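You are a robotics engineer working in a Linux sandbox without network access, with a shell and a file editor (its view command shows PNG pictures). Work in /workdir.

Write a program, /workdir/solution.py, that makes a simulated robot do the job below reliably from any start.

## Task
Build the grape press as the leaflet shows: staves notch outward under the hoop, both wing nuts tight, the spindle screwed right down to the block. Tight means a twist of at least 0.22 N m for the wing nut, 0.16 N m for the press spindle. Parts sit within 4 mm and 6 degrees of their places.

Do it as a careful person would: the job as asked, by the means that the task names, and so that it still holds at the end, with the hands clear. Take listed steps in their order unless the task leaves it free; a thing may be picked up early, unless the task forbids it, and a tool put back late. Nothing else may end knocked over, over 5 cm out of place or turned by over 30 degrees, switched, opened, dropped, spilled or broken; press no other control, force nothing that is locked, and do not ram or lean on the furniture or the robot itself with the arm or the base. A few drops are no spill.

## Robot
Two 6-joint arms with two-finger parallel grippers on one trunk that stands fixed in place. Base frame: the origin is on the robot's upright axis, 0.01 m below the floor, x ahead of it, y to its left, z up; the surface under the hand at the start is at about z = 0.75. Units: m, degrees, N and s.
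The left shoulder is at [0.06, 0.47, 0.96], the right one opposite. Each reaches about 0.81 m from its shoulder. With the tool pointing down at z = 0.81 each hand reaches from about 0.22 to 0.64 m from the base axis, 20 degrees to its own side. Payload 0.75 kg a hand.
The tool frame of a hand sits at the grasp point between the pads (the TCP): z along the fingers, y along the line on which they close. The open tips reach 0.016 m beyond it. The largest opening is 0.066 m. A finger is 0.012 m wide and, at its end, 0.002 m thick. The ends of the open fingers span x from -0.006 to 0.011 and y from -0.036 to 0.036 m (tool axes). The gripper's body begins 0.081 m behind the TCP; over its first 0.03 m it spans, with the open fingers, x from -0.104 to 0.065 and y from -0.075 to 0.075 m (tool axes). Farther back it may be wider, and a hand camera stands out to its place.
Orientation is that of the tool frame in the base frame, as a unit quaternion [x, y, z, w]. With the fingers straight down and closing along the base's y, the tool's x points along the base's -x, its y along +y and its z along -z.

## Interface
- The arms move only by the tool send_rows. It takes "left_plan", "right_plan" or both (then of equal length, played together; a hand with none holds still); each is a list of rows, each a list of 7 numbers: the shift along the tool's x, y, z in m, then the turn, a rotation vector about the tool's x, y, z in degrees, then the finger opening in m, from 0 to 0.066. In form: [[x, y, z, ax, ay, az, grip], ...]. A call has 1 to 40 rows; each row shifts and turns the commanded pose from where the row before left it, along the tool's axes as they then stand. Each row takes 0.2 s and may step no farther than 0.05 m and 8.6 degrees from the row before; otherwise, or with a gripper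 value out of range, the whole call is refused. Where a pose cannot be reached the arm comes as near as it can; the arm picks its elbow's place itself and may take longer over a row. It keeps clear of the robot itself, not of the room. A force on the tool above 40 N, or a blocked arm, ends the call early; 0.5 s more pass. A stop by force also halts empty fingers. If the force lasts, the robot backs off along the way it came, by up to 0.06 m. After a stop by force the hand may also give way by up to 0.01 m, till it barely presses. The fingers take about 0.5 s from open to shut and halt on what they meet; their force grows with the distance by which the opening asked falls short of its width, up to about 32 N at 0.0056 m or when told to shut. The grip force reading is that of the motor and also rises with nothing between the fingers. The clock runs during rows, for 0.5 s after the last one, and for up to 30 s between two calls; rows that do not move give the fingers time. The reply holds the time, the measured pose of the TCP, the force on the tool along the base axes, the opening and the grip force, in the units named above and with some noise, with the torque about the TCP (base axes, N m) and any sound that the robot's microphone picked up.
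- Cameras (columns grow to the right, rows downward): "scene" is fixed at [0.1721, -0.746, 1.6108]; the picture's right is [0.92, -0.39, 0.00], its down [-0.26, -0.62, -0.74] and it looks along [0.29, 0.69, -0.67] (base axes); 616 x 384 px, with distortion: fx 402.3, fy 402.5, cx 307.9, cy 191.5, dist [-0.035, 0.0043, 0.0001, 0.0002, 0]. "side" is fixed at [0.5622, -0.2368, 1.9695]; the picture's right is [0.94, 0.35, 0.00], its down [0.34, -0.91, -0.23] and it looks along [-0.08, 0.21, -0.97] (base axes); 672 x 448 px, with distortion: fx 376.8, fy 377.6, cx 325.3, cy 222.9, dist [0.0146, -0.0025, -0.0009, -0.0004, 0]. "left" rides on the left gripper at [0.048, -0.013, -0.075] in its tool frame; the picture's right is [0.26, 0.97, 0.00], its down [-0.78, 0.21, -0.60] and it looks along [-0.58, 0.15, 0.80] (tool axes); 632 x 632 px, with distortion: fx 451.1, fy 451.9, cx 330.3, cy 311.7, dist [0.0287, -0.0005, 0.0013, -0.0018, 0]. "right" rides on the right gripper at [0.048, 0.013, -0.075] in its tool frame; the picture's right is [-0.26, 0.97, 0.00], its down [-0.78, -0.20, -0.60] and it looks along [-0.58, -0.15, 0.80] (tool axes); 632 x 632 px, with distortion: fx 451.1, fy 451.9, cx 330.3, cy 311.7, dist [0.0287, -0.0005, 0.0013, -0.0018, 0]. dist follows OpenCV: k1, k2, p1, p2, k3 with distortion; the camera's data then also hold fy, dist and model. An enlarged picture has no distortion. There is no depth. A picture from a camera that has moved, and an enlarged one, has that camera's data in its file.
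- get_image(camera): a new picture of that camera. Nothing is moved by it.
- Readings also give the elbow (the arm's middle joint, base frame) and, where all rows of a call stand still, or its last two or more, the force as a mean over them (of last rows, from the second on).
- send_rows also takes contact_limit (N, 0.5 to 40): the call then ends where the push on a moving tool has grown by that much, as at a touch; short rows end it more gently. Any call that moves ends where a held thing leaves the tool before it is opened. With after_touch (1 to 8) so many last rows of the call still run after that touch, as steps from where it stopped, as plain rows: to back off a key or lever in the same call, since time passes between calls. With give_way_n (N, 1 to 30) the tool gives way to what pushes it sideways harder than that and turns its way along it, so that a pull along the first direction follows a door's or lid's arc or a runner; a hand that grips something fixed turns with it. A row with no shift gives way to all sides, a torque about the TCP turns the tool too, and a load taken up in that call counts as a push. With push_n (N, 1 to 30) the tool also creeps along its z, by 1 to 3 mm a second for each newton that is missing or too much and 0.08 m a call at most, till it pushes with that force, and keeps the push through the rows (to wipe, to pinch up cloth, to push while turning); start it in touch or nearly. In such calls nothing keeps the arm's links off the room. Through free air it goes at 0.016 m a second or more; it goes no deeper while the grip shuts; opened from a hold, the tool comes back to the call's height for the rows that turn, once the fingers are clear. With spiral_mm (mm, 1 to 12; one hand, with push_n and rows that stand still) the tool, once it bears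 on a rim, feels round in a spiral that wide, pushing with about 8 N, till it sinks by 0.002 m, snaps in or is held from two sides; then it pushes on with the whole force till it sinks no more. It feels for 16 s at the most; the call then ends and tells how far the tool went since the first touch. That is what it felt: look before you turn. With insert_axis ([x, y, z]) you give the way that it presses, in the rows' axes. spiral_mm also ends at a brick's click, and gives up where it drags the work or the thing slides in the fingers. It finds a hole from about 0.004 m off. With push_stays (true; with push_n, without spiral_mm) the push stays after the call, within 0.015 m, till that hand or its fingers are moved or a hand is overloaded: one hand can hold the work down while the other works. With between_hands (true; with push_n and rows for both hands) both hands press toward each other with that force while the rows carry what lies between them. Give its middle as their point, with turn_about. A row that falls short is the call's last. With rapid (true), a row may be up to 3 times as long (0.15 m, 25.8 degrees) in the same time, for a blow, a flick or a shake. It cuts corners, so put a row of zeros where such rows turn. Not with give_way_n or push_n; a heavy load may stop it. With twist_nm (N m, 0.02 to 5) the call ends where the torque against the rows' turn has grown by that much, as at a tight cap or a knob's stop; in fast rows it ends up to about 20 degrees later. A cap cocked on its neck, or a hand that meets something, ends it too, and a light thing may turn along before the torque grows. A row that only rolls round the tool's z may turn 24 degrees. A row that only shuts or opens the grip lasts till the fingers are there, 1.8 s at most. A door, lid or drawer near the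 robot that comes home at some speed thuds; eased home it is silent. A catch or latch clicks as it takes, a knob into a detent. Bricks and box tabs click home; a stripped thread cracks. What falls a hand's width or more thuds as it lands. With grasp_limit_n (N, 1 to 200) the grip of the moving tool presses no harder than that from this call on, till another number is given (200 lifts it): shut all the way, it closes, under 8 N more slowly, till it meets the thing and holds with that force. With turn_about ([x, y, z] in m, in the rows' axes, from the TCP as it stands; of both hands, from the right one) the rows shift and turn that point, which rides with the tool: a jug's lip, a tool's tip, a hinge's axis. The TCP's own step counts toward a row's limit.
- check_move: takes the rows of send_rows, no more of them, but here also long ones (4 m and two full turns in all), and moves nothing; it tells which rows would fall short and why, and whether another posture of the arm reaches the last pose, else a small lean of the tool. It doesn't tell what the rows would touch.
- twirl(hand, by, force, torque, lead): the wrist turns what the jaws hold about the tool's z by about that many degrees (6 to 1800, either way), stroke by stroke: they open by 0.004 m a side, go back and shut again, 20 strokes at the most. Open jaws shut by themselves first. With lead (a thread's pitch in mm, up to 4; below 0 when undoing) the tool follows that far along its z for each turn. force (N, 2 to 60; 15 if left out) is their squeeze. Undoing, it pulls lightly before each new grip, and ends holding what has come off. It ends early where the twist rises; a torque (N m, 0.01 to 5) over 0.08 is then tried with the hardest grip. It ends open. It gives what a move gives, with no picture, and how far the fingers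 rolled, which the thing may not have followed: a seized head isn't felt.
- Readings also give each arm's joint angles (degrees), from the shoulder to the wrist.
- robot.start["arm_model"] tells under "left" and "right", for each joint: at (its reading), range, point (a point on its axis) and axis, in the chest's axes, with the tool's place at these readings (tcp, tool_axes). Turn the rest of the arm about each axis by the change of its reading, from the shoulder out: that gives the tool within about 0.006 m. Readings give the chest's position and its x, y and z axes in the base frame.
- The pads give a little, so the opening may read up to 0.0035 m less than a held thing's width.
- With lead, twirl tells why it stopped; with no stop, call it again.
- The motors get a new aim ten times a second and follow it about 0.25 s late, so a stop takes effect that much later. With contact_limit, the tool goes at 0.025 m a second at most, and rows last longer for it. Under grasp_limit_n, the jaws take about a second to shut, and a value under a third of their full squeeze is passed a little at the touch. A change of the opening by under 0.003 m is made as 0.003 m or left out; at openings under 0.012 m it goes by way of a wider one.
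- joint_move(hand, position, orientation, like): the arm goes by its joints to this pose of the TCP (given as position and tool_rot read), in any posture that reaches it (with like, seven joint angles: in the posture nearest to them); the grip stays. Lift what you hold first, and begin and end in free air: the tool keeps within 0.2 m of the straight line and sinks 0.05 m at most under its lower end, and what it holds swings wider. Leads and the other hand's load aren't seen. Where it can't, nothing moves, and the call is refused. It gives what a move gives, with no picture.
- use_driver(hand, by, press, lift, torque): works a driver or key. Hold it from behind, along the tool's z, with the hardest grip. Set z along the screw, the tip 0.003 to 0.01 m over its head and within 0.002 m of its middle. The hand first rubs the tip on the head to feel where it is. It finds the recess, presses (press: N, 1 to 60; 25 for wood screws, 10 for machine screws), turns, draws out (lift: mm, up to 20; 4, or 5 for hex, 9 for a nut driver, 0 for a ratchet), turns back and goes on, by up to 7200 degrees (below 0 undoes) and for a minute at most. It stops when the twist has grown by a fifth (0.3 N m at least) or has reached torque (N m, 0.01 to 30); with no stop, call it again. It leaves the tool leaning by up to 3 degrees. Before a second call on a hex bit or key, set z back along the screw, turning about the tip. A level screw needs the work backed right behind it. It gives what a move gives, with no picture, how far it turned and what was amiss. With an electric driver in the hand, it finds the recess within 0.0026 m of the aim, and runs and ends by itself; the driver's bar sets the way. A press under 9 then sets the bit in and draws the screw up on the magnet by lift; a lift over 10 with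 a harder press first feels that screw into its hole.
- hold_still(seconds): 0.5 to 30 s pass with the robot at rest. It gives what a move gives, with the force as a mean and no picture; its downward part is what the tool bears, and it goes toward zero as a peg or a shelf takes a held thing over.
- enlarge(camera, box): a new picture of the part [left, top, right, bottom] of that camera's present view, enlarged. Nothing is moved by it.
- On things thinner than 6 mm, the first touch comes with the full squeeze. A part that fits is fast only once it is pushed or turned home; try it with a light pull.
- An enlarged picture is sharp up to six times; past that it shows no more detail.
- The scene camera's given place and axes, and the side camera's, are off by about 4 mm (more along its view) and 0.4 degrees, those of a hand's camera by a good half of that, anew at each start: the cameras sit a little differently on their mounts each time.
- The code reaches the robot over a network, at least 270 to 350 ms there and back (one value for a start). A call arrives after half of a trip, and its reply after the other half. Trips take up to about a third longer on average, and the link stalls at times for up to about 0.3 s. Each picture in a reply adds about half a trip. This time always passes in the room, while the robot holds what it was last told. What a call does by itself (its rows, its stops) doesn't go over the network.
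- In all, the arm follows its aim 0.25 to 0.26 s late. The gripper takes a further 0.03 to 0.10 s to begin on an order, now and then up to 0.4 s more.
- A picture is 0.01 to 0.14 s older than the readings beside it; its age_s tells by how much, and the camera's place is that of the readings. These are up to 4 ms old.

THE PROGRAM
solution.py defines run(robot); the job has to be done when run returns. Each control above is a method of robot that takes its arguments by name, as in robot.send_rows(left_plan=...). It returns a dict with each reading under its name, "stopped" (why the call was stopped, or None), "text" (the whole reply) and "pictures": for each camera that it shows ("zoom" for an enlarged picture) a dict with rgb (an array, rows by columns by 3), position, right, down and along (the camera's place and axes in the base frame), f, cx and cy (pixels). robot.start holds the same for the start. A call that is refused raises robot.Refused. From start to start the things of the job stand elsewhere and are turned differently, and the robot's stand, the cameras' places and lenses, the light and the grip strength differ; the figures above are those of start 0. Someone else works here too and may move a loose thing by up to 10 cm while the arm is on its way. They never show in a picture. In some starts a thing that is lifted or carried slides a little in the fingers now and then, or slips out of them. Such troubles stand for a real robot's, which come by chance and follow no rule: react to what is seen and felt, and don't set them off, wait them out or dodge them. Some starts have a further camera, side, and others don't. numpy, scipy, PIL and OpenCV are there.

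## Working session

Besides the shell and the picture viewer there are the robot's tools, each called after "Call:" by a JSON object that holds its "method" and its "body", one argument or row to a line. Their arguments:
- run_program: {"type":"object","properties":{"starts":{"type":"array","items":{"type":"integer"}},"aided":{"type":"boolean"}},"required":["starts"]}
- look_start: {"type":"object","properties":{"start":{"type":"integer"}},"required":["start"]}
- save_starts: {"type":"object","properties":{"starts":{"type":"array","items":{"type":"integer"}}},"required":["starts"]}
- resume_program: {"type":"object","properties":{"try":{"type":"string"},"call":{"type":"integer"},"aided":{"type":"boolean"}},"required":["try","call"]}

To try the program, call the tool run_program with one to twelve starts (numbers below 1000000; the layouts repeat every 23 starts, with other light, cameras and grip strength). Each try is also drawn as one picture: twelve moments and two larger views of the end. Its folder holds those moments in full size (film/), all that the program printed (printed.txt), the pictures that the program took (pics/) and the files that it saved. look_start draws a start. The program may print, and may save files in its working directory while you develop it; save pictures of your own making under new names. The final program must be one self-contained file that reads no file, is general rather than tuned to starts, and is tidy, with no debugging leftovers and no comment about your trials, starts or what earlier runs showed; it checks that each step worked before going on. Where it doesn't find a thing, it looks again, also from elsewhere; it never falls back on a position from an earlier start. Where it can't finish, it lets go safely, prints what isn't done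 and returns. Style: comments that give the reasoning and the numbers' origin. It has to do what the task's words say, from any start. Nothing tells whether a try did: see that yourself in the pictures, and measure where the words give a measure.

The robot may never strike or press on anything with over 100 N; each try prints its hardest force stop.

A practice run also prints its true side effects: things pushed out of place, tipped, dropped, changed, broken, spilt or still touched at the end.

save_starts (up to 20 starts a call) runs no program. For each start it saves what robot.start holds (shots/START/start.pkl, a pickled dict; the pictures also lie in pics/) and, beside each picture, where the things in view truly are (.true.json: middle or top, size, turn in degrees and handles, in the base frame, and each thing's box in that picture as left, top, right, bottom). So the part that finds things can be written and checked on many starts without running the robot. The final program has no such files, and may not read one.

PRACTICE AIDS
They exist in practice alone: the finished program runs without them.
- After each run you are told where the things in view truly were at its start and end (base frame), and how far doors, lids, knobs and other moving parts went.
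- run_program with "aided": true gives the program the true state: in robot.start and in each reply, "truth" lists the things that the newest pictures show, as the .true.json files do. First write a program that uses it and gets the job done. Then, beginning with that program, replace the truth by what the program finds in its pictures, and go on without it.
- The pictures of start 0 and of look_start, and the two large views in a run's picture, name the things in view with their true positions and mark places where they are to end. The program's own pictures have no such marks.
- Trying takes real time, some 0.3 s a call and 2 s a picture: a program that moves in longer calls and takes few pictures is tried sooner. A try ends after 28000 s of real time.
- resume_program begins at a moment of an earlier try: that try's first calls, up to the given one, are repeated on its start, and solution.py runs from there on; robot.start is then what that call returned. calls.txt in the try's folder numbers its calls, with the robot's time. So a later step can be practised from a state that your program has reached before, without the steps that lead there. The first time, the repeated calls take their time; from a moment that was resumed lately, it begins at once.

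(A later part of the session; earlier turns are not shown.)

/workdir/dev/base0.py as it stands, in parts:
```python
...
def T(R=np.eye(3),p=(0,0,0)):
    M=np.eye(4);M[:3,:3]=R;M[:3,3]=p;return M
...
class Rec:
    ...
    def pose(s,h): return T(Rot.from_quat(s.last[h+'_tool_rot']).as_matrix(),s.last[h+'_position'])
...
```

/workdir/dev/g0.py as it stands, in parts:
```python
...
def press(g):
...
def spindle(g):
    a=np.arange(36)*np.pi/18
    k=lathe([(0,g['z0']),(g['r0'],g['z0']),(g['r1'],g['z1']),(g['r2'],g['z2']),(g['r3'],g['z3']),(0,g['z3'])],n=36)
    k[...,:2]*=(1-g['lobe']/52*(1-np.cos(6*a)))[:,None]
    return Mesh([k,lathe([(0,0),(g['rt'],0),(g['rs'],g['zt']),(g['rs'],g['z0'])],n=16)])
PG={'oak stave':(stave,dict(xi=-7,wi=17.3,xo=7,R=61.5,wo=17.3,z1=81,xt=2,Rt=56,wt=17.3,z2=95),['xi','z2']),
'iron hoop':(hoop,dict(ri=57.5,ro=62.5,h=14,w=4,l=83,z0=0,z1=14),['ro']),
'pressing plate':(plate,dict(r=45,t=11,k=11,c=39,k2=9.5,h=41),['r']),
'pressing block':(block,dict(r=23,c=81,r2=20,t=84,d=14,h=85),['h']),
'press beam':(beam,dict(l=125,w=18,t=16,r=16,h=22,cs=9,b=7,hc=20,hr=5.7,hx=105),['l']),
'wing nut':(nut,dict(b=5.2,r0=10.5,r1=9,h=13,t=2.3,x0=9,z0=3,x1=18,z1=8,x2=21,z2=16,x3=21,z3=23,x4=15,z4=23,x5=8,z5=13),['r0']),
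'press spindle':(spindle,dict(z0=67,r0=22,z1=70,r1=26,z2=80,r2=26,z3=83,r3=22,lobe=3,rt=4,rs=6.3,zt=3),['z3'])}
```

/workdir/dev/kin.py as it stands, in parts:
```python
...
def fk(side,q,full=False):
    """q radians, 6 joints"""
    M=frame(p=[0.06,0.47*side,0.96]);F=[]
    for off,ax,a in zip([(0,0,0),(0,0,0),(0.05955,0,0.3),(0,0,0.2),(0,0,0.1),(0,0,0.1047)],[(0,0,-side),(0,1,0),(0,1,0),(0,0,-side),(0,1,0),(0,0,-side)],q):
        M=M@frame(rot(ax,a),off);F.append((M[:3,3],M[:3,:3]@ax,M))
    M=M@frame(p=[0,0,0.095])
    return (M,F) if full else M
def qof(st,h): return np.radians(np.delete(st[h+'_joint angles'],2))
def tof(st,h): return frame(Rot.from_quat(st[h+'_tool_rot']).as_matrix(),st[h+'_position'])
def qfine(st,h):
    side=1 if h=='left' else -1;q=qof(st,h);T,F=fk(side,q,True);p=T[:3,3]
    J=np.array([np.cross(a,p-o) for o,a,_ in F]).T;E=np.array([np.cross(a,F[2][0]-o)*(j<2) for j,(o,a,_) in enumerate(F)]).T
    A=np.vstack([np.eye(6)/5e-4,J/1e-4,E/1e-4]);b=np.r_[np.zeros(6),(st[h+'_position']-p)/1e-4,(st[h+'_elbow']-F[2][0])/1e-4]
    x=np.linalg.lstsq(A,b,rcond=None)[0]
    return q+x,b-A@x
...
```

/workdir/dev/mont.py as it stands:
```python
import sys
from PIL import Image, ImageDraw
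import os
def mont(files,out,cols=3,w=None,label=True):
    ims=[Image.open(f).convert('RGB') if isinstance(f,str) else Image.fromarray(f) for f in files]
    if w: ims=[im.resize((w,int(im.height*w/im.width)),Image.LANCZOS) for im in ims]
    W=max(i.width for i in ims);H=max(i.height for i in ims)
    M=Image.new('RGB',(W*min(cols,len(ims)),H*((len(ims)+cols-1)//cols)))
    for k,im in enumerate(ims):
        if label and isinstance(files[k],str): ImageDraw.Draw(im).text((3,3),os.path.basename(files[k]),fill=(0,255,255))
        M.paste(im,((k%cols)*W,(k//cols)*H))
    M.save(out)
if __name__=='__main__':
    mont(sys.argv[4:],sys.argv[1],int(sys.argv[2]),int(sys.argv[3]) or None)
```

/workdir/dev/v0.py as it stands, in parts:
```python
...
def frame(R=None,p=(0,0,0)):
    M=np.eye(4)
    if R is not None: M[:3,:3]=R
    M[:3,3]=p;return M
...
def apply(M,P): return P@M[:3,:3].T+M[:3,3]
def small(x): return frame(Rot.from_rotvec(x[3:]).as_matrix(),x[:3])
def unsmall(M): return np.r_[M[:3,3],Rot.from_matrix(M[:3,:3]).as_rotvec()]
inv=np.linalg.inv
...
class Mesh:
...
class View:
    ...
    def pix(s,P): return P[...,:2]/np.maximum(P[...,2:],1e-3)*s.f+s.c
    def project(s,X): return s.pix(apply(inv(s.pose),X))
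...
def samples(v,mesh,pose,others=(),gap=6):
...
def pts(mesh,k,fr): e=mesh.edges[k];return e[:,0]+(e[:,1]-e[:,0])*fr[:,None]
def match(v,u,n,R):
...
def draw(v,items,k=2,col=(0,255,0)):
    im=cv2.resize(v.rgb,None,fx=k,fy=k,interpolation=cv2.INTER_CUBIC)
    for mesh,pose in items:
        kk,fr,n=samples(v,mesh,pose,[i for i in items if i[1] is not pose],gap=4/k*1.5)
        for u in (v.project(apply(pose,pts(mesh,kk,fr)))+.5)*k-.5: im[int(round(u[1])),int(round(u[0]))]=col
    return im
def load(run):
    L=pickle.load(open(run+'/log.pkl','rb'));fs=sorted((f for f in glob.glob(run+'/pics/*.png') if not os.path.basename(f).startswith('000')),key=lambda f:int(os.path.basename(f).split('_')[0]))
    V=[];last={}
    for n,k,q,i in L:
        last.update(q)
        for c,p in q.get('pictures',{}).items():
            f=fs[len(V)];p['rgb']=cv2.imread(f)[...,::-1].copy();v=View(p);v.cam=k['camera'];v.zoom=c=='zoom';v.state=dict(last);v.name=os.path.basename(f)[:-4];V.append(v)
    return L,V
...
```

View /tmp/m.png

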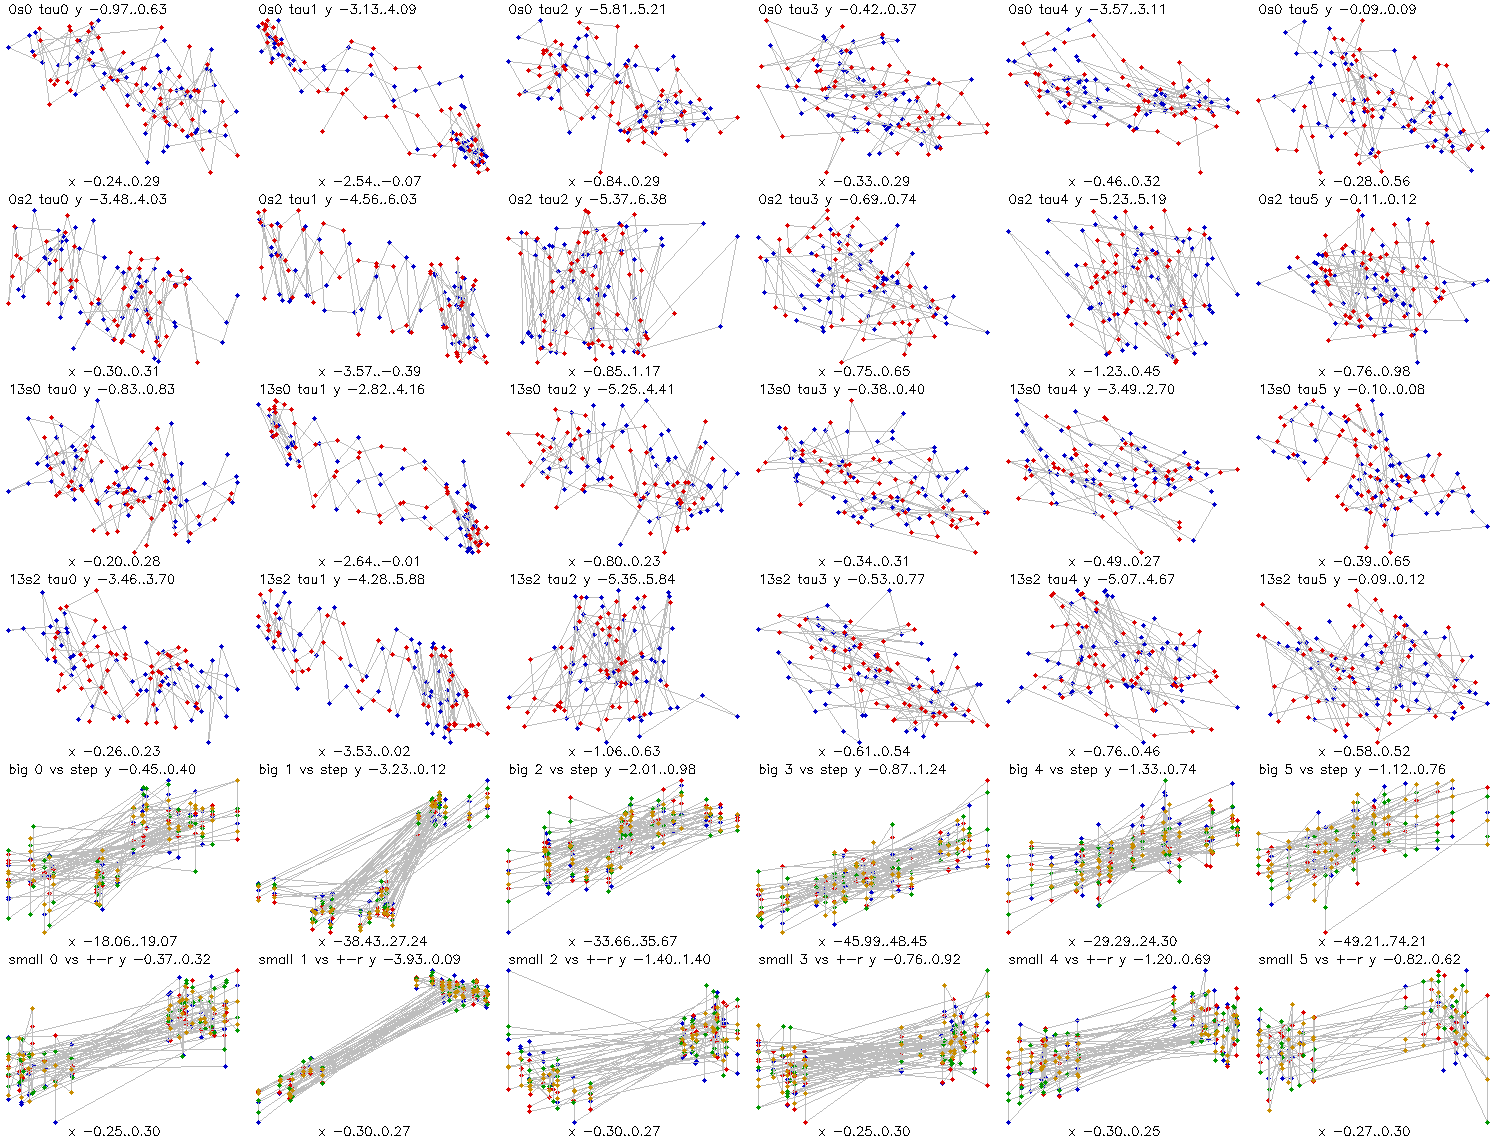

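```bash
cd /workdir && rm -f /tmp/m.png; cat > /tmp/a.py <<'E'
import sys;sys.path.insert(0,'/workdir/dev')
from kin import *
D=[]
for s in [0,9,13,22]:
    L=pickle.load(open(f'/workdir/runs/011_start{s}/log.pkl','rb'))
    R=[q for n,k,q,i in L if 'qc' in q];cnt={}
    for a,b in zip(R,R[1:]):
        cnt[b['tag']]=n=cnt.get(b['tag'],0)+1
        t=b['tag']
        if t in('s0','s1','s2'):
            if not(24<=n<=30 or n>=46): continue
            t='stair'
        for h in('left','right'):
            q=qfine(b,h)[0];T,F=fk(1,q*[0,1,1,1,1,1],True)
            D.append((t,np.degrees(b['qc']-a['qc']),np.degrees(b['qc']-q),F[4][0][0]-.06,F[2][0][0]-.06,np.degrees(q[2])))
for t in('stair','small','big'):
  for j in range(6):
    o=''
    for d in(-1,1):
        X=[x for x in D if x[0]==t and x[1][j]*d>(2 if t=='big' else 0)];y=np.array([x[2][j] for x in X]);A=np.array([[1,x[3]-.55] for x in X]);p=np.linalg.lstsq(A,y,rcond=None)[0]
        o+=f'  dir {d}: {p.round(2)} sd {np.std(y-A@p):.2f}'
    print(t,j,o)
# finger
def finger(g,gap):
    L=[]
    for s in(1,-1):
        tip=[(g['xb'],g['yi'],g['zb']),(g['xf'],g['yi'],g['zf']),(g['xf'],g['yo'],g['zf']),(g['xb'],g['yo'],g['zb'])]
        base=[(g['Xb'],g['Yb'],-40),(g['Xf'],g['Yi'],-25),(g['Xf'],g['Yo'],-25),(g['Xb'],g['Yo']+6,-40)]
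        a=np.array([base,tip,[np.mean(tip,0)]*4],float);a[...,1]=(a[...,1]+gap*500)*s
        L.append(a[:,::s])
    return Mesh(L)
G=dict(xb=-2,xf=6,zb=14,zf=14,yi=0,yo=2,Xb=-22,Xf=18,Yi=5,Yb=5,Yo=18);free=list(G)
groups=[]
for s in [0,9,13,22]:
    L,V=load(f'/workdir/runs/011_start{s}')
    for h in('left','right'):
        vs=[v for v in V if v.cam==h and not v.zoom][:5];side=1 if h=='left' else -1
        C=inv(fk(side,qfine(vs[0].state,h)[0]))@vs[0].read
        if s<10: print(h,C[:3].round(4).tolist())
        groups.append([vs,C,C.copy()])
for R in(25,20,16,12,10,8,6,4,3,3,2,2,2):
    n=len(free);H=np.zeros((n+48,)*2);b=np.zeros(n+48);H[:n,:n]=np.eye(n)*(R*R/4 if R>4 else .01)
    for gi,(vs,C0,C) in enumerate(groups):
        W=np.diag(1/np.array([.002]*3+[.004]*3)**2)*R*R;sl=slice(n+6*gi,n+6*gi+6);H[sl,sl]+=W;b[sl]-=W@unsmall(inv(C0)@C)
        for v in vs:
            v.pose=C;gap=v.state[v.cam+'_finger_gap'];m=finger(G,gap)
            k,fr,nn=samples(v,m,np.eye(4),gap=5);X=pts(m,k,fr);u=v.project(X);off,w=match(v,u,nn,R);w=w**3/(1+(off/(R*.3))**2)
            J=np.zeros((len(u),n+48));J[:,sl]=np.stack([((v.pix(apply(inv(v.pose@small(e*1e-5)),X))-u)*nn).sum(1)/1e-5 for e in np.eye(6)],1)
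            J[:,:n]=np.stack([((v.project(pts(finger({**G,f:G[f]+.01},gap),k,fr))-u)*nn).sum(1)/.01 for f in free],1)
            H+=J.T@(J*w[:,None]);b+=J.T@(w*off)
    x=np.linalg.solve(H,b)
    for f,d in zip(free,x): G[f]+=d
    for gi,g in enumerate(groups): g[2]=g[2]@small(x[n+6*gi:n+6*gi+6])
print({k:round(float(x),2) for k,x in G.items()})
for g in groups: print(unsmall(inv(g[1])@g[2])*[1e3,1e3,1e3,57.3,57.3,57.3])
from mont import mont
mont([draw(v,[(finger(G,v.state[v.cam+'_finger_gap']),np.eye(4))],k=1) for g in groups[4:6] for v in g[0][::2]],'/tmp/m.png',3,500)
E
OMP_NUM_THREADS=1 python3 /tmp/a.py
```

```text
stair 0   dir -1: [-0.13 -0.6 ] sd 0.06  dir 1: [ 0.09 -0.28] sd 0.07
stair 1   dir -1: [-3.35 -7.06] sd 0.17  dir 1: [-0.61 -3.19] sd 0.15
stair 2   dir -1: [-0.24  2.89] sd 0.19  dir 1: [-0.29 -1.82] sd 0.23
stair 3   dir -1: [-0.19 -1.02] sd 0.18  dir 1: [0.11 0.27] sd 0.17
stair 4   dir -1: [-0.44 -1.26] sd 0.17  dir 1: [-0.06 -1.13] sd 0.18
stair 5   dir -1: [0.13 0.88] sd 0.19  dir 1: [-0.07 -1.94] sd 0.22
small 0   dir -1: [-0.14 -0.03] sd 0.09  dir 1: [0.13 0.03] sd 0.08
small 1   dir -1: [-3.44 -7.17] sd 0.21  dir 1: [-0.6  -2.53] sd 0.16
small 2   dir -1: [-0.14  5.11] sd 0.33  dir 1: [0.32 1.34] sd 0.34
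small 3   dir -1: [-0.2  -0.06] sd 0.21  dir 1: [0.18 0.69] sd 0.23
small 4   dir -1: [-0.56 -1.12] sd 0.25  dir 1: [-0.11 -1.85] sd 0.24
small 5   dir -1: [-0.07  0.83] sd 0.20  dir 1: [ 0.04 -1.83] sd 0.24
big 0   dir -1: [-0.12  0.52] sd 0.10  dir 1: [ 0.13 -0.61] sd 0.09
big 1   dir -1: [-3.26 -5.42] sd 0.16  dir 1: [-0.67 -4.64] sd 0.19
big 2   dir -1: [-0.52  2.49] sd 0.38  dir 1: [ 0.23 -0.14] sd 0.26
big 3   dir -1: [-0.2   0.94] sd 0.25  dir 1: [0.38 1.99] sd 0.30
big 4   dir -1: [-0.61 -1.48] sd 0.25  dir 1: [-0.07 -1.3 ] sd 0.27
big 5   dir -1: [-0.29 -0.96] sd 0.25  dir 1: [ 0.14 -1.9 ] sd 0.25
left [[0.2564, -0.7754, -0.5771, 0.047], [0.9666, 0.2056, 0.1531, -0.0125], [-0.0001, -0.5971, 0.8022, -0.0746]]
right [[-0.2561, -0.7759, -0.5765, 0.0482], [0.9667, -0.2056, -0.1526, 0.0116], [-0.0001, -0.5963, 0.8027, -0.0753]]
left [[0.2564, -0.7759, -0.5764, 0.0471], [0.9666, 0.2062, 0.1524, -0.0128], [0.0006, -0.5962, 0.8028, -0.075]]
right [[-0.2572, -0.7753, -0.5769, 0.0483], [0.9664, -0.2066, -0.1532, 0.0116], [-0.0004, -0.5969, 0.8023, -0.0755]]
{'xb': -1.95, 'xf': 7.96, 'zb': 16.4, 'zf': 16.82, 'yi': -0.07, 'yo': 1.63, 'Xb': -22.38, 'Xf': 15.93, 'Yi': 4.52, 'Yb': 5.71, 'Yo': 21.07}
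[-0.096 -1.726 -4.272 -0.33   0.176 -0.196]
[ 4.723 -0.99   0.782  0.089 -0.021  0.003]
[-0.378  0.359  1.495  0.085  0.411  0.051]
[ 0.064  0.309 -0.799 -0.18   0.104 -0.002]
[-1.675  0.697 -1.853  0.055  0.143  0.245]
[ 0.945 -1.179  4.054  0.106  0.024 -0.198]
[ 0.338  0.756 -0.295 -0.022 -0.013 -0.058]
[ 0.764  0.048 -0.443  0.081  0.021  0.298]
```

View /tmp/m.png

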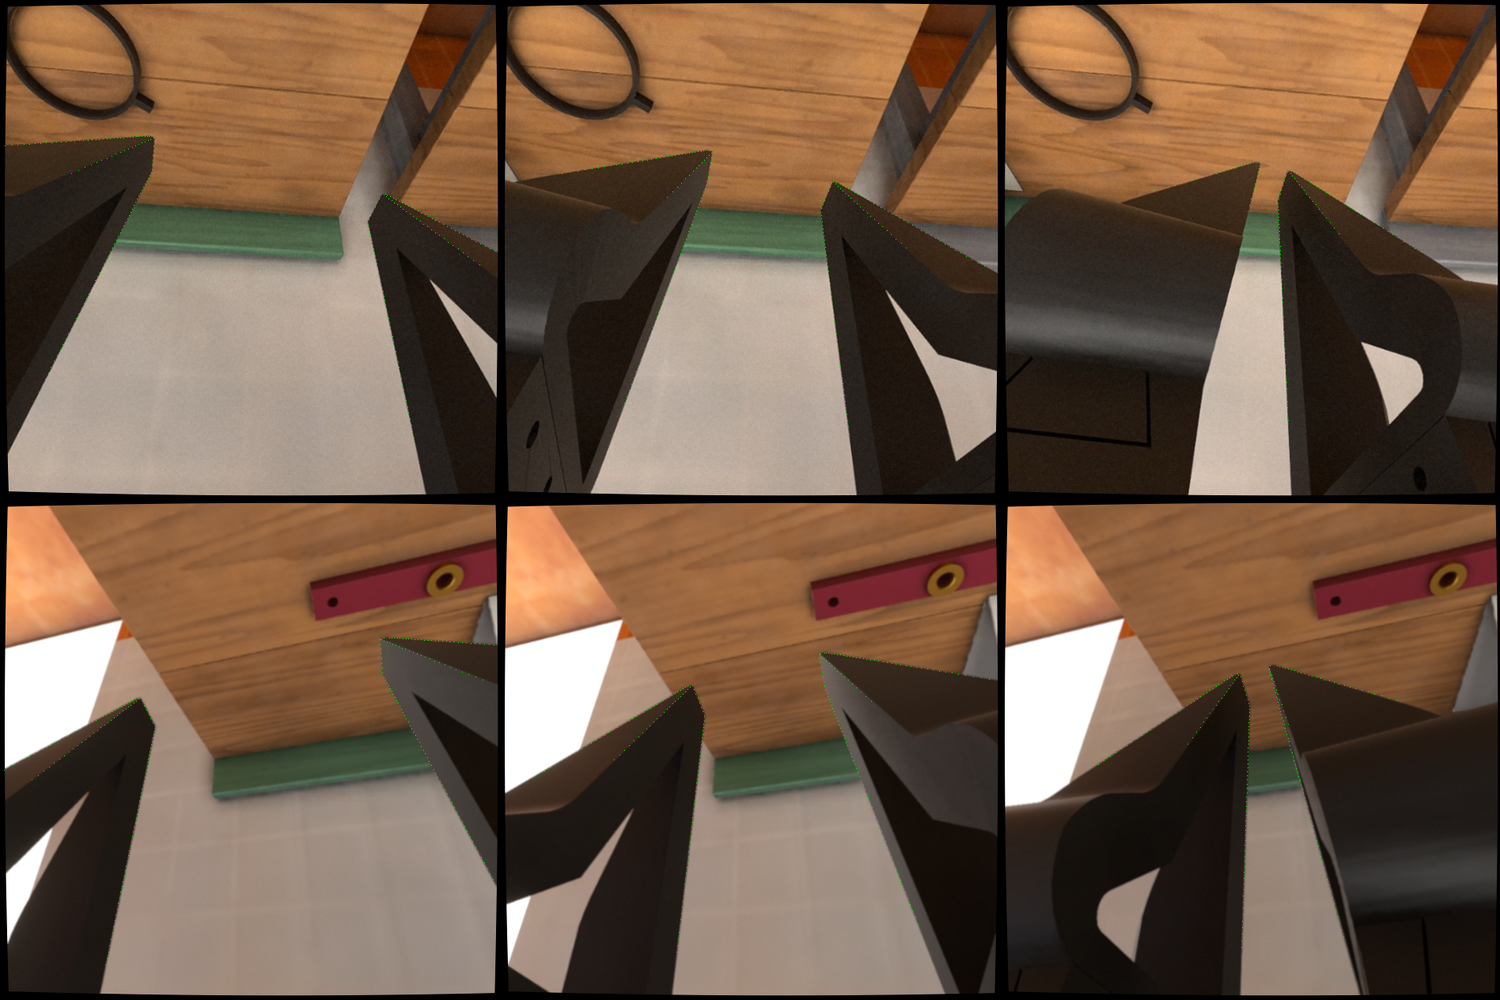

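```bash
cd /workdir && cat > /tmp/a.py <<'E'
import sys;sys.path.insert(0,'/workdir/dev')
from kin import *
for s in [13,22]:
    L=pickle.load(open(f'/workdir/runs/008_start{s}/log.pkl','rb'))
    for h,side in(('left',1),('right',-1)):
        last={};C=[];E=[];C2=[]
        for n,k,q,i in L:
            last.update(q)
            if n=='get_image' and k['camera']==h:
                p=q['pictures'][h];R=frame(Rot.from_matrix(np.c_[p['right'],p['down'],p['along']]).as_matrix(),p['position'])
                qq,res=qfine(last,h);C.append(inv(fk(side,qq))@R);E.append(res);C2.append(inv(tof(last,h))@R)
        for c in(C,C2):
            x=np.array([np.r_[m[:3,3]*1e3,np.degrees(Rot.from_matrix(m[:3,:3]).as_rotvec())] for m in c]);print(s,h,x.mean(0),x.std(0))
        print('  res',np.mean(E,0).round(1),np.std(E,0).round(1))
print({k:v for k,v in p.items()})
print(L[0][2]['arm_model']['left'])
E
OMP_NUM_THREADS=1 python3 /tmp/a.py
```

```text
13 left [ 46.908 -12.772 -74.86  -31.23  -24.018  72.395] [0.499 0.339 0.325 0.144 0.091 0.102]
13 left [ 46.877 -12.716 -74.93  -31.193 -24.008  72.453] [0.522 0.329 0.327 0.123 0.107 0.097]
  res [ 0.3  0.1 -0.4 -0.3 -0.1  0.  -0.  -0.3 -0.4  0.2  1.3  0.5] [0.8 1.2 1.  0.7 0.7 0.  0.8 0.7 0.6 2.7 2.  2.3]
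13 right [ 48.272  11.82  -75.535 -25.728 -33.419 100.845] [0.463 0.418 0.436 0.141 0.104 0.117]
13 right [ 48.215  11.776 -75.594 -25.685 -33.37  100.801] [0.468 0.461 0.43  0.142 0.117 0.123]
  res [ 0.2  0.2 -0.   0.1  0.1  0.   0.2  0.1 -0.  -0.4 -0.1  0.5] [1.  1.4 1.4 0.6 0.7 0.  0.8 0.9 1.2 2.7 2.7 3.1]
22 left [ 46.948 -12.921 -74.788 -31.204 -24.     72.338] [0.553 0.375 0.319 0.137 0.091 0.074]
22 left [ 46.944 -12.884 -74.82  -31.174 -23.99   72.38 ] [0.56  0.389 0.304 0.148 0.091 0.097]
  res [ 0.4 -0.7 -0.2 -0.1  0.1 -0.  -0.  -0.1 -0.1  0.1 -0.2  0.3] [0.9 1.3 1.1 0.6 0.5 0.  0.7 0.6 0.7 2.5 2.  2.5]
22 right [ 48.166  11.883 -75.564 -25.74  -33.449 100.804] [0.57  0.509 0.295 0.1   0.164 0.11 ]
22 right [ 48.159  11.813 -75.643 -25.715 -33.39  100.758] [0.534 0.499 0.37  0.121 0.163 0.104]
  res [ 0.5 -0.1 -0.  -0.   0.3  0.   0.3  0.3 -0.2 -0.3 -1.1 -1. ] [0.8 1.1 1.2 0.7 0.8 0.  1.  0.8 0.8 2.6 2.6 2.5]
{'position': array([ 0.33 , -0.17 ,  1.127]), 'right': array([ 0.293, -0.942, -0.162]), 'down': array([-0.953, -0.274, -0.129]), 'along': array([ 0.077,  0.192, -0.979]), 'f': 451.1, 'cx': 330.3, 'cy': 311.7, 'fy': 451.9, 'dist': array([ 0.029, -0.001,  0.001, -0.002,  0.   ]), 'model': 'radial', 'age_s': 0.1}
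{'at': [16.48, 5.86, 0.0, 79.92, -0.08, 94.96, 16.45], 'range': [[-175.0, 175.0], [-104.0, 70.0], [0.0, 0.0], [2.0, 178.0], [-175.0, 175.0], [-105.0, 126.0], [-175.0, 175.0]], 'point': [[0.06, 0.47, -0.048], [0.06, 0.47, 0.0], [0.06, 0.47, 0.0], [0.1462, 0.4445, 0.2923], [0.3374, 0.3879, 0.3071], [0.4331, 0.3596, 0.3144], [0.4318, 0.3602, 0.2097]], 'axis': [[0.0, 0.0, -1.0], [0.2837, 0.9589, 0.0], [0.0, 0.0, 0.0], [0.2837, 0.9589, 0.0], [-0.9563, 0.2829, -0.0735], [0.2836, 0.9589, 0.0015], [0.012, -0.0051, 0.9999]], 'slides': [False, False, False, False, False, False, False], 'tcp': [0.4308, 0.3606, 0.1147], 'tool_axes': [[-0.9999, -0.0004, 0.0112], [-0.0004, 1.0, 0.0051], [-0.0112, 0.0051, -0.9999]]}
```

```bash
mkdir -p /workdir/src && cd /workdir/src && cat > p1_shapes.py <<'E'
"""Build the grape press with two soft, roughly calibrated arms.

The plan follows the leaflet: plate, eight staves, hoop, block, beam, wing nuts, spindle.

* Every thing has a mesh, and is found by laying the mesh's outline on the edges in pictures.
* The press base is screwed down, so it serves as the calibration target: pictures of it tell
  how far each arm and camera truly is from its readings.
* Grasps are chosen so that both ends of a carry are in reach and clear of everything else.
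  Where no such grasp exists, the part is set down on a free spot and taken anew.
* The press stands too far off for an upright tool, so threads are turned by swinging the
  leaning hand round the thread's axis, stroke by stroke.

Lengths are in mm and angles in degrees; only calls to the robot use metres. A pose is a 4 x 4
matrix. The sizes of the parts come from fitting these meshes to close pictures of them.
"""
import itertools
from collections import namedtuple

import cv2
import numpy as np
from numpy.linalg import inv, norm
from scipy.spatial.transform import Rotation

X, Y, Z = np.eye(3)
ORIGIN = np.zeros(3)


class Trouble(Exception):
    """A step did not work; the text says which."""


# ---------------------------------------------------------------------------------------------
# Poses. All helpers also take stacks of vectors or poses.
# ---------------------------------------------------------------------------------------------

def shift(by):
    by = np.asarray(by, float)
    pose = np.zeros(by.shape[:-1] + (4, 4)) + np.eye(4)
    pose[..., :3, 3] = by
    return pose


def turn(by, about=ORIGIN):
    """The pose that turns by a rotation vector about a point."""
    by = np.asarray(by, float)
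    rot = Rotation.from_rotvec(by.reshape(-1, 3), degrees=True).as_matrix().reshape(by.shape + (3,))
    pose = shift(about - rot @ about)
    pose[..., :3, :3] = rot
    return pose


def yaw(angle, about=ORIGIN):
    return turn(np.multiply.outer(angle, Z), about)


def twist(six):
    """The pose for three shifts and a rotation vector."""
    return shift(six[..., :3]) @ turn(six[..., 3:])


def untwist(pose):
    rot = Rotation.from_matrix(pose[..., :3, :3]).as_rotvec(degrees=True)
    return np.concatenate([pose[..., :3, 3], rot], -1)


def place_of(pose):
    return pose[..., :3, 3]


def apply(pose, points):
    points = np.asarray(points)
    offset = place_of(pose) if points.ndim == 1 else place_of(pose)[..., None, :]
    return points @ np.swapaxes(pose[..., :3, :3], -1, -2) + offset


def heading(vector):
    return np.degrees(np.arctan2(vector[..., 1], vector[..., 0]))


def lean(pose):
    """The angle between a pose's z and the vertical."""
    return np.degrees(np.arccos(np.clip(pose[..., 2, 2], -1, 1)))


def wrap(angle, period=360):
    return (angle + period / 2) % period - period / 2


# ---------------------------------------------------------------------------------------------
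# Meshes (for seeing) and solids (for keeping clear)
# ---------------------------------------------------------------------------------------------

def lathe(profile, at=(0, 0), n=24):
    """A loft (a stack of rings of points) from (radius, height) pairs."""
    a = np.arange(n) * 2 * np.pi / n
    grow = 1 + (np.pi / n) ** 2 / 3  # gives the polygon the circle's mean radius
    return np.array([np.c_[at[0] + grow * r * np.cos(a), at[1] + grow * r * np.sin(a), np.full(n, z)]
                     for r, z in profile])


def prism(corners, z0, z1):
    corners = np.array(corners, float)
    middle = 0 * corners + corners.mean(0)
    return np.array([np.c_[ring, np.full(len(ring), z)]
                     for ring, z in ((middle, z0), (corners, z0), (corners, z1), (middle, z1))])


def cuboid(x0, x1, y0, y1, z0, z1):
    return prism([(x0, y0), (x1, y0), (x1, y1), (x0, y1)], z0, z1)


class Mesh:
    """Quads with their normals, and edges as (end, end, normal of one face, of the other)."""

    def __init__(self, lofts):
        quads, normals, edges = [], [], []
        for loft in lofts:
            beside = np.roll(loft, -1, 1)
            quad = np.stack([loft[:-1], beside[:-1], beside[1:], loft[1:]], 2)
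            normal = np.cross(quad[:, :, 2] - quad[:, :, 0], quad[:, :, 3] - quad[:, :, 1])
            normal /= norm(normal, axis=2, keepdims=True) + 1e-12
            quads.append(quad.reshape(-1, 4, 3))
            normals.append(normal.reshape(-1, 3))
            edges.append(np.stack([loft[1:-1], beside[1:-1], normal[:-1], normal[1:]], 2))
            edges.append(np.stack([beside[:-1], beside[1:], normal, np.roll(normal, -1, 1)], 2))
        self.quads, self.normals = np.concatenate(quads), np.concatenate(normals)
        self.edges = np.concatenate([edge.reshape(-1, 4, 3) for edge in edges])
        self.sharp = (self.edges[:, 2] * self.edges[:, 3]).sum(1) < 0.8
        self.corners = np.unique(self.quads.reshape(-1, 3).round(2), axis=0)
        self.middle = (self.corners.min(0) + self.corners.max(0)) / 2
        self.radius = norm(self.corners - self.middle, axis=1).max()

    def dots(self, spacing):
        """Points all over the surface: of each cell of a grid, the outermost."""
        dots = []
        for a, b, c, d in self.quads:
            s = np.linspace(0, 1, int(2 * max(norm(b - a), norm(c - d)) / spacing) + 2)[:, None, None]
            t = np.linspace(0, 1, int(2 * max(norm(d - a), norm(c - b)) / spacing) + 2)[:, None]
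            dots.append(((a + s * (b - a)) * (1 - t) + (d + s * (c - d)) * t).reshape(-1, 3))
        dots = np.concatenate(dots)
        dots = dots[np.argsort(-norm(dots - self.middle, axis=1))]
        return dots[np.unique(np.round(dots / spacing).astype(int), axis=0, return_index=True)[1]]


def box(x0, x1, y0, y1, z0, z1):
    return 'box', np.float32([x0, y0, z0]), np.float32([x1, y1, z1]), None


def tube(r0, r1, z0, z1, y=0):
    """A tube along z; with r0 = 0, a cylinder."""
    return 'tube', np.float32([r0 or -r1, z0]), np.float32([r1, z1]), y


def distance(solid, x, y, z):
    """How far points are from a solid; below 0 inside it."""
    form, low, high, axis_y = solid
    coords = (x, y, z) if form == 'box' else (np.sqrt(x * x + (y - axis_y) ** 2), z)
    beyond = [np.maximum(a - c, c - b) for a, b, c in zip(low, high, coords)]
    return np.sqrt(sum(np.maximum(b, 0) ** 2 for b in beyond)) + np.minimum(np.max(beyond, 0), 0)


# ---------------------------------------------------------------------------------------------
# The things. Each has its origin under its middle when it stands as in the finished press.
# ---------------------------------------------------------------------------------------------

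# Heights above the table, in the press; its x points away from the spout, the posts lie on y.
POCKET_FLOOR, TRAY_TOP, COLLAR_TOP, STUD_TOP = 32, 50, 161.3, 188.4
POST_Y, STAVE_RADIUS = 105, 54.9
PLATE_THICK, STAVE_STEP, STAVE_HIGH, BLOCK_HIGH, BEAM_THICK, BOSS_TOP = 11, 81, 95, 85, 16, 22


def base_mesh():
    lofts = [cuboid(-85, 85, -130, 130, 0, 25), cuboid(-104.7, -80, -11, 11, 25, POCKET_FLOOR),
             lathe([(0, 25), (82, 25), (82, 42), (77.7, 42), (77.7, POCKET_FLOOR), (68, POCKET_FLOOR),
                    (68, TRAY_TOP), (62.2, TRAY_TOP), (62.2, POCKET_FLOOR), (0, POCKET_FLOOR)], n=48)]
    # The pockets lie between a ring and an octagon, parted by wedges.
    corners = yaw(22.5 + 45 * np.arange(8))
    lofts.append(prism(apply(corners, 51 * X)[:, :2], POCKET_FLOOR, TRAY_TOP))
    wedge = prism([(50.4, -1.46), (61.9, -6.33), (61.9, 6.33), (50.4, 1.46)], POCKET_FLOOR, TRAY_TOP)
    lofts += [wedge @ corner[:3, :3].T for corner in corners]
    for side in (-1, 1):
        lofts.append(lathe([(0, 25), (13, 25), (13, 32), (8, 32), (8, 157.4), (11.1, 157.4),
                            (11.1, COLLAR_TOP), (4.85, COLLAR_TOP), (4.85, STUD_TOP - 1),
                            (3.85, STUD_TOP), (0, STUD_TOP)], (0, side * POST_Y)))
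        lofts.append(cuboid(-104.7, -80, side * 12.5 - 1.5, side * 12.5 + 1.5, 25, 37))
    return Mesh(lofts)


def stave_mesh():
    """Flat towards -x; rounded and notched at the top towards +x, which is to face outward."""
    def section(apex, radius):
        arc = [(apex - radius + np.sqrt(radius ** 2 - y ** 2), y) for y in np.linspace(-17.1, 17.1, 9)]
        return [(-7, 17.1), (-7, -17.1)] + arc
    return Mesh([np.concatenate([prism(section(6.6, 60), 0, STAVE_STEP)[:3],
                                 prism(section(1, 55), STAVE_STEP, STAVE_HIGH)[1:]])])


def hoop_mesh():
    wall = [(58.4, 0), (62.5, 0), (62.5, 14), (58.4, 14)]
    return Mesh([lathe(wall + wall[:2], n=48),
                 cuboid(62, 82.5, -3.9, 3.9, 0, 14), cuboid(-82.5, -62, -3.9, 3.9, 0, 14)])


def beam_mesh():
    boss = [(0, BEAM_THICK), (16, BEAM_THICK), (16, BOSS_TOP), (8.8, BOSS_TOP), (7.4, 20), (7.4, BEAM_THICK)]
    hole = [(5.7, BEAM_THICK + 0.05), (5.6, BEAM_THICK + 0.05), (5.6, 0)]
    return Mesh([cuboid(-18, 18, -125, 125, 0, BEAM_THICK), lathe(boss),
                 lathe(hole, (0, POST_Y)), lathe(hole, (0, -POST_Y))])


def nut_mesh():
    outline = [(8.7, 3.6), (19.9, 10.4), (20.5, 11.4), (20.6, 22.4), (13.8, 22.5), (7.5, 12.4)]
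    wing = prism(outline, -2.2, 2.2)[..., [0, 2, 1]] * [1, -1, 1]
    return Mesh([lathe([(5.1, 0), (10.5, 0), (9, 12.7), (5.1, 12.7), (5.1, 0)]), wing, wing * [-1, -1, 1]])


def spindle_mesh():
    knob = lathe([(0, 70.6), (26.3, 70.6), (26.3, 83), (0, 83)], n=36)
    knob[..., :2] *= (1 - 0.065 * (1 - np.cos(np.arange(36) * np.pi / 3)))[:, None]  # six lobes
    return Mesh([knob, lathe([(0, 0), (4, 0), (6, 3), (6, 70.6)], n=16)])


class Kind:
    """What things of one kind share.

    period: the turn about z after which it looks the same (0 for round things).
    pinches: (point between the fingertips, line on which they close, width).
    tips: the turns from upright that give the ways it can lie on the table.
    """

    def __init__(self, name, mesh, solids, period=360, pinches=(), tips=(ORIGIN,)):
        self.name, self.mesh, self.solids, self.period = name, mesh, solids, period
        self.pinches = pinches
        self.dots = mesh.dots(8 if pinches else 20)
        self.rests = [shift(-apply(tip, mesh.corners)[:, 2].min() * Z) @ tip
                      for tip in turn(tips) @ shift(-mesh.middle[2] * Z)]


def across(height, width, angles):
    """Pinches across the z axis."""
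    return [(height * Z, apply(yaw(angle), X), width) for angle in angles]


BASE = Kind('press base', base_mesh(),
            [box(-85, 85, -130, 130, 0, 25), box(-105, -80, -14, 14, 25, 37),
             tube(0, 82, 25, 42), tube(0, 68, 25, TRAY_TOP)]
            + [tube(0, r, z0, z1, y) for y in (-POST_Y, POST_Y)
               for r, z0, z1 in ((8, 25, 158), (11, 157, COLLAR_TOP), (5, COLLAR_TOP, STUD_TOP))])
PLATE = Kind('pressing plate',
             Mesh([lathe([(0, 0), (45, 0), (45, PLATE_THICK), (12, PLATE_THICK), (12, 39), (10, 41), (0, 41)],
                         n=36)]),
             [tube(0, 45, 0, PLATE_THICK), tube(0, 12, 0, 41)], 0, across(28, 24, range(0, 180, 15)))
STAVE = Kind('oak stave', stave_mesh(),
             [box(-7, 4.5, -17.1, 17.1, 0, STAVE_STEP), box(-7, 6.6, -10, 10, 0, STAVE_STEP),
              box(-7, 0.5, -17.1, 17.1, 0, STAVE_HIGH)], 360,
             [((-0.2, 0, 73), X, 13.6), ((-1.5, 0, 74), Y, 34.2)],
             [ORIGIN, -90 * Y, 90 * Y, 90 * X, -90 * X])
HOOP = Kind('iron hoop', hoop_mesh(),
            [tube(58.4, 62.5, 0, 14), box(62, 82.5, -3.9, 3.9, 0, 14), box(-82.5, -62, -3.9, 3.9, 0, 14)],
            180, [((x, 0, 7), Y, 7.8) for x in (-73, 73)])
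BLOCK = Kind('pressing block',
             Mesh([lathe([(0, 0), (22.8, 0), (22.8, 78), (20, 83), (14, 83), (14, BLOCK_HIGH),
                          (0, BLOCK_HIGH)], n=32)]),
             [tube(0, 22.8, 0, BLOCK_HIGH)], 0, across(68, 45.6, range(0, 180, 15)), [ORIGIN, 90 * X])
BEAM = Kind('press beam', beam_mesh(),
            [box(-18, 18, -125, 125, 0, BEAM_THICK), tube(0, 16, 0, BOSS_TOP)], 180, across(8, 36, [0]))
NUT = Kind('wing nut', nut_mesh(), [tube(0, 10, 0, 12.7), box(-20.6, 20.6, -2.2, 2.2, 8, 22.5)], 180,
           across(15, 41.2, [0]) + across(7, 19.4, [90]))
SPINDLE = Kind('press spindle', spindle_mesh(), [tube(0, 6, 0, 71), tube(0, 26.3, 70.6, 83)], 60,
               across(77, 52.6, [0, 60, 120]) + across(58, 12, range(0, 180, 30)), [74 * X, ORIGIN])


class Thing:
    def __init__(self, kind, pose):
        self.kind, self.pose = kind, pose
        self.seat = None  # its pose in the finished press, once it is there

    @property
    def body(self):
        return self.kind.mesh, self.pose

    @property
    def middle(self):
        return apply(self.pose, self.kind.mesh.middle)
E
cat > p2_vision.py <<'E'


# ---------------------------------------------------------------------------------------------
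# Seeing. A "body" is a pair (mesh, pose).
# ---------------------------------------------------------------------------------------------

def hidden(points, bodies):
    """Which points lie behind a body; both are given in the camera's frame."""
    out = np.zeros(len(points), bool)
    rays = points / norm(points, axis=1, keepdims=True)
    for mesh, pose in bodies:
        middle = apply(pose, mesh.middle)
        near = np.flatnonzero(~out & (middle @ middle - (rays @ middle) ** 2 < mesh.radius ** 2))
        if len(near):
            quads, normals = mesh.quads @ pose[:3, :3].T + place_of(pose), mesh.normals @ pose[:3, :3].T
            plane = (normals * quads[:, 0]).sum(1)
            quads, normals, plane = (np.float32(a[plane < 0]) for a in (quads, normals, plane))
            some = np.float32(points[near])
            behind = some @ normals.T < plane - 0.2
            for side in np.cross(quads, np.roll(quads, -1, 1)).transpose(1, 2, 0):
                behind &= some @ side <= 0
            out[near] = behind.any(1)
    return out


class View:
    """A picture without distortion, and the pose of its camera."""

    def __init__(self, picture):
        self.rgb, self.f = np.ascontiguousarray(picture['rgb'], np.uint8), picture['f']
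        self.centre = np.array([picture['cx'], picture['cy']])
        self.size = np.array(self.rgb.shape[1::-1])
        self.free = np.full(self.rgb.shape[:2], 255, np.uint8)  # 0 where the robot is in the way
        if picture.get('dist') is not None:
            lens, ideal = (np.array([[self.f, 0, self.centre[0]], [0, fy, self.centre[1]], [0, 0, 1]])
                           for fy in (picture.get('fy', self.f), self.f))
            self.rgb, self.free = (cv2.undistort(image, lens, np.array(picture['dist'], float), None, ideal)
                                   for image in (self.rgb, self.free))
        self.free = cv2.erode(self.free // 255, np.ones((11, 11)), borderValue=0)
        self.pose = shift(1000 * np.array(picture['position']))
        axes = np.c_[picture['right'], picture['down'], picture['along']]
        self.pose[:3, :3] = Rotation.from_matrix(axes).as_matrix()
        # The logarithm makes edges independent of the light; the 60 keeps dark grain out.
        self.image = np.log(cv2.GaussianBlur(np.float32(self.rgb), (0, 0), 0.8) + 60)
        self.maps = {}

    def pixels(self, seen):
        """Pixels of points in the camera's frame."""
        return seen[..., :2] / np.maximum(seen[..., 2:], 1) * self.f + self.centre

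    def project(self, points):
        return self.pixels(apply(inv(self.pose), points))

    def shows(self, pixels):
        column, row = np.clip(pixels, 0, self.size - 1).astype(int).T
        return self.free[row, column] > 0

    def blot(self, points, margin):
        """Ignore what lies behind a convex piece of the robot."""
        hull = cv2.convexHull(np.int32(np.clip(self.project(points), -20000, 20000)))
        cv2.fillConvexPoly(self.free, hull, 0)
        cv2.polylines(self.free, [hull], True, 0, 2 * margin)

    def outline(self, bodies, others=(), spacing=6):
        """Points on the bodies' visible edges, so many pixels apart, and the edges' normals in the picture."""
        to_camera = inv(self.pose)
        seen = [(mesh, to_camera @ pose) for mesh, pose in [*bodies, *others]]
        ends = []
        for mesh, pose in seen[:len(bodies)]:
            eye = place_of(inv(pose)) - mesh.edges[:, :1]
            first, second = ((eye * mesh.edges[:, 2:]).sum(2) > 0).T
            ends.append(mesh.edges[(first != second) | (mesh.sharp & first), :2] @ pose[:3, :3].T + place_of(pose))
        ends = np.concatenate(ends)
        ends = ends[ends[..., 2].max(1) > 25]
        for near, far in (ends[:, 0], ends[:, 1]), (ends[:, 1], ends[:, 0]):  # cut 20 mm before the lens
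            cut = near[:, 2] < 20
            near[cut] += (far - near)[cut] * (20 - near[cut, 2:]) / (far - near)[cut, 2:]
        along = self.pixels(ends[:, 1]) - self.pixels(ends[:, 0])
        length = norm(along, axis=1) + 1e-9
        marks = np.arange(spacing / 2, length.sum() - 1e-6, spacing)
        edge = np.searchsorted(np.cumsum(length), marks)
        back = (np.cumsum(length)[edge] - marks) / length[edge]
        share = np.c_[back, 1 - back] / ends[edge, :, 2]  # even steps in the picture, not in space
        points = (ends[edge] * share[..., None]).sum(1) / share.sum(1, keepdims=True)
        normals = (along / length[:, None])[edge, ::-1] * [1, -1]
        keep = np.flatnonzero(self.shows(self.pixels(points)))
        keep = keep[~hidden(points[keep], seen)]
        return apply(self.pose, points[keep]), normals[keep]

    def slopes(self, points, normals, frame):
        """Pixels that outline points go along their normals for each mm or degree of a twist in a frame."""
        seen = apply(inv(self.pose), points)
        slope = np.c_[normals, -(normals * seen[:, :2]).sum(1) / seen[:, 2]] * self.f / seen[:, 2:]
        slope = slope @ self.pose[:3, :3].T @ frame[:3, :3]
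        return np.c_[slope, np.radians(np.cross(apply(inv(frame), points), slope))]

    def match(self, points, normals, reach):
        """How far along its normal each outline point has an edge, and how clear that is (0 to 1)."""
        steps = np.arange(-reach - 2, reach + 3)
        line = self.project(points)[:, None] + normals[:, None] * steps[:, None]
        beside = normals[:, None, ::-1] * [2, -2]
        profile = sum(cv2.remap(self.image, np.float32(line + k * beside), None, cv2.INTER_LINEAR,
                                borderMode=cv2.BORDER_REPLICATE) for k in (-1, 0, 1)) / 3
        change = norm(profile[:, 2:] - profile[:, :-2], axis=2)
        before, here, after, steps = change[:, :-2], change[:, 1:-1], change[:, 2:], steps[2:-2]
        peak = (here > before) & (here >= after) & self.shows(line[:, 2:-2]).T
        best = (peak * here / (here + 0.08) * np.exp(-0.5 * (steps / (0.6 * reach)) ** 2)).argmax(1)
        before, here, after, peak = (a[np.arange(len(best)), best] for a in (before, here, after, peak))
        between = np.clip(0.5 * (before - after) / np.minimum(before - 2 * here + after, -1e-9), -0.5, 0.5)
        return steps[best] + between, peak * here ** 2 / (here ** 2 + 0.06 ** 2)

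    def edge_maps(self, slack):
        """For eight directions: how clear an edge lies within so many pixels (0 to 100; 25 if unseen)."""
        if not self.maps:
            dx, dy = (cv2.Sobel(self.image, cv2.CV_32F, *order, scale=0.25) for order in ((1, 0), (0, 1)))
            xx, xy, yy = (cv2.GaussianBlur(a @ np.ones(3, np.float32), (0, 0), 1)
                          for a in (dx * dx, dx * dy, dy * dy))
            even, odd = np.array([xx - yy, 2 * xy]) / (xx + yy + 0.05 ** 2)
            self.maps[0] = [np.uint8(100 * np.maximum(even * np.cos(a) + odd * np.sin(a), 0) ** 2)
                            for a in np.arange(8, dtype=np.float32) * np.pi / 4]
        if slack not in self.maps:
            disc = cv2.getStructuringElement(cv2.MORPH_ELLIPSE, (2 * slack + 1,) * 2)
            self.maps[slack] = np.where(self.free, [cv2.dilate(m * self.free, disc) for m in self.maps[0]], 25)
        return self.maps[slack]

    def spots(self, points, moves):
        """For each move (row) and point (column), the number of its pixel."""
        seen = np.float32((inv(self.pose) @ moves)[:, :3]).transpose(1, 0, 2) @ np.float32(
            np.c_[points, np.ones(len(points))].T)
        scale = np.float32(self.f) / np.maximum(seen[2], 1)
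        column, row = (np.int32(np.clip(seen[k] * scale + np.float32(self.centre[k] + 0.5), 0, int(self.size[k]) - 1))
                       for k in (0, 1))
        return row * int(self.size[0]) + column

    def score(self, points, normals, moves, slack):
        """For each move of an outline, the sum of the edge maps under it."""
        layer = np.int32(np.round(heading(normals) / 22.5) % 8 * self.size.prod())
        return self.edge_maps(slack).take(self.spots(points, moves) + layer).sum(1)


# move: takes the bodies to where they are seen. sureness: the inverse covariance of that move,
# as a twist in the frame. support: the share of the outline on edges. count: its points in view.
Fit = namedtuple('Fit', 'move sureness support count')


def refine(views, bodies, frame, doubt, others=(), move=np.eye(4), reaches=(6, 4, 3, 2, 2)):
    """Lay the bodies' outline on the nearest edges. doubt: how far they may be off, as a twist in the frame."""
    prior = np.diag(1 / np.square(doubt, dtype=float))
    for reach in reaches:
        found = []
        for view in views:
            points, normals = view.outline([(mesh, move @ pose) for mesh, pose in bodies], others, 5)
            if len(points):
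                found.append((view.slopes(points, normals, frame), *view.match(points, normals, reach)))
        if not found:
            return Fit(move, np.zeros((6, 6)), 0, 0)
        slopes, offsets, clear = map(np.concatenate, zip(*found))
        so_far, step = untwist(inv(frame) @ move @ frame), np.zeros(6)
        for _ in range(6):
            miss = offsets - slopes @ step
            weighted = slopes.T * clear / (1 + (4 * miss / reach) ** 2)
            step = np.linalg.solve(weighted @ slopes + prior, weighted @ offsets - prior @ so_far)
        move = frame @ twist(step) @ inv(frame) @ move
    return Fit(move, weighted @ slopes, np.mean(clear * (abs(miss) < 1)), len(miss))


def locate(views, bodies, frame, span, doubt, others=(), tries=3):
    """Search a grid of twists, span to either side, for the bodies, and refine the best few."""
    sparse = [view.outline(bodies, others, 5) for view in views]
    every = sum(len(points) for points, _ in sparse) // 200 + 1
    sparse = [(view, points[::every], normals[::every])
              for view, (points, normals) in zip(views, sparse) if len(points)]
    if not sparse:
        return Fit(np.eye(4), np.zeros((6, 6)), 0, 0)
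    pace = np.sqrt(np.mean(np.concatenate([view.slopes(*outline, frame) for view, *outline in sparse]) ** 2, 0))
    for slack in (2, 3, 4, 6, 9, 14, 20):
        halves = np.int32(np.multiply(span, pace) / (1.5 * slack) + 0.5)
        if np.prod(2 * halves + 1.0) < 20000:
            break
    cells = np.indices(2 * halves + 1).reshape(6, -1).T - halves
    moves = frame @ twist(cells / (halves + 0.5) * span) @ inv(frame)
    score = sum(view.score(*outline, moves, slack) for view, *outline in sparse)
    fits = []
    while len(fits) < tries and (score.any() or not fits):
        best = score.argmax()
        score[abs(cells - cells[best]).max(1) <= 1] = 0
        fits.append(refine(views, bodies, frame, doubt, others, moves[best], (2 * slack + 2, slack + 3, 4, 3)))
    best = max(fits, key=lambda fit: (fit.support - 0.15) * np.sqrt(fit.count))
    return refine(views, bodies, frame, doubt, others, best.move, (3, 2, 2))
E
cat > p3_arm.py <<'E'


# ---------------------------------------------------------------------------------------------
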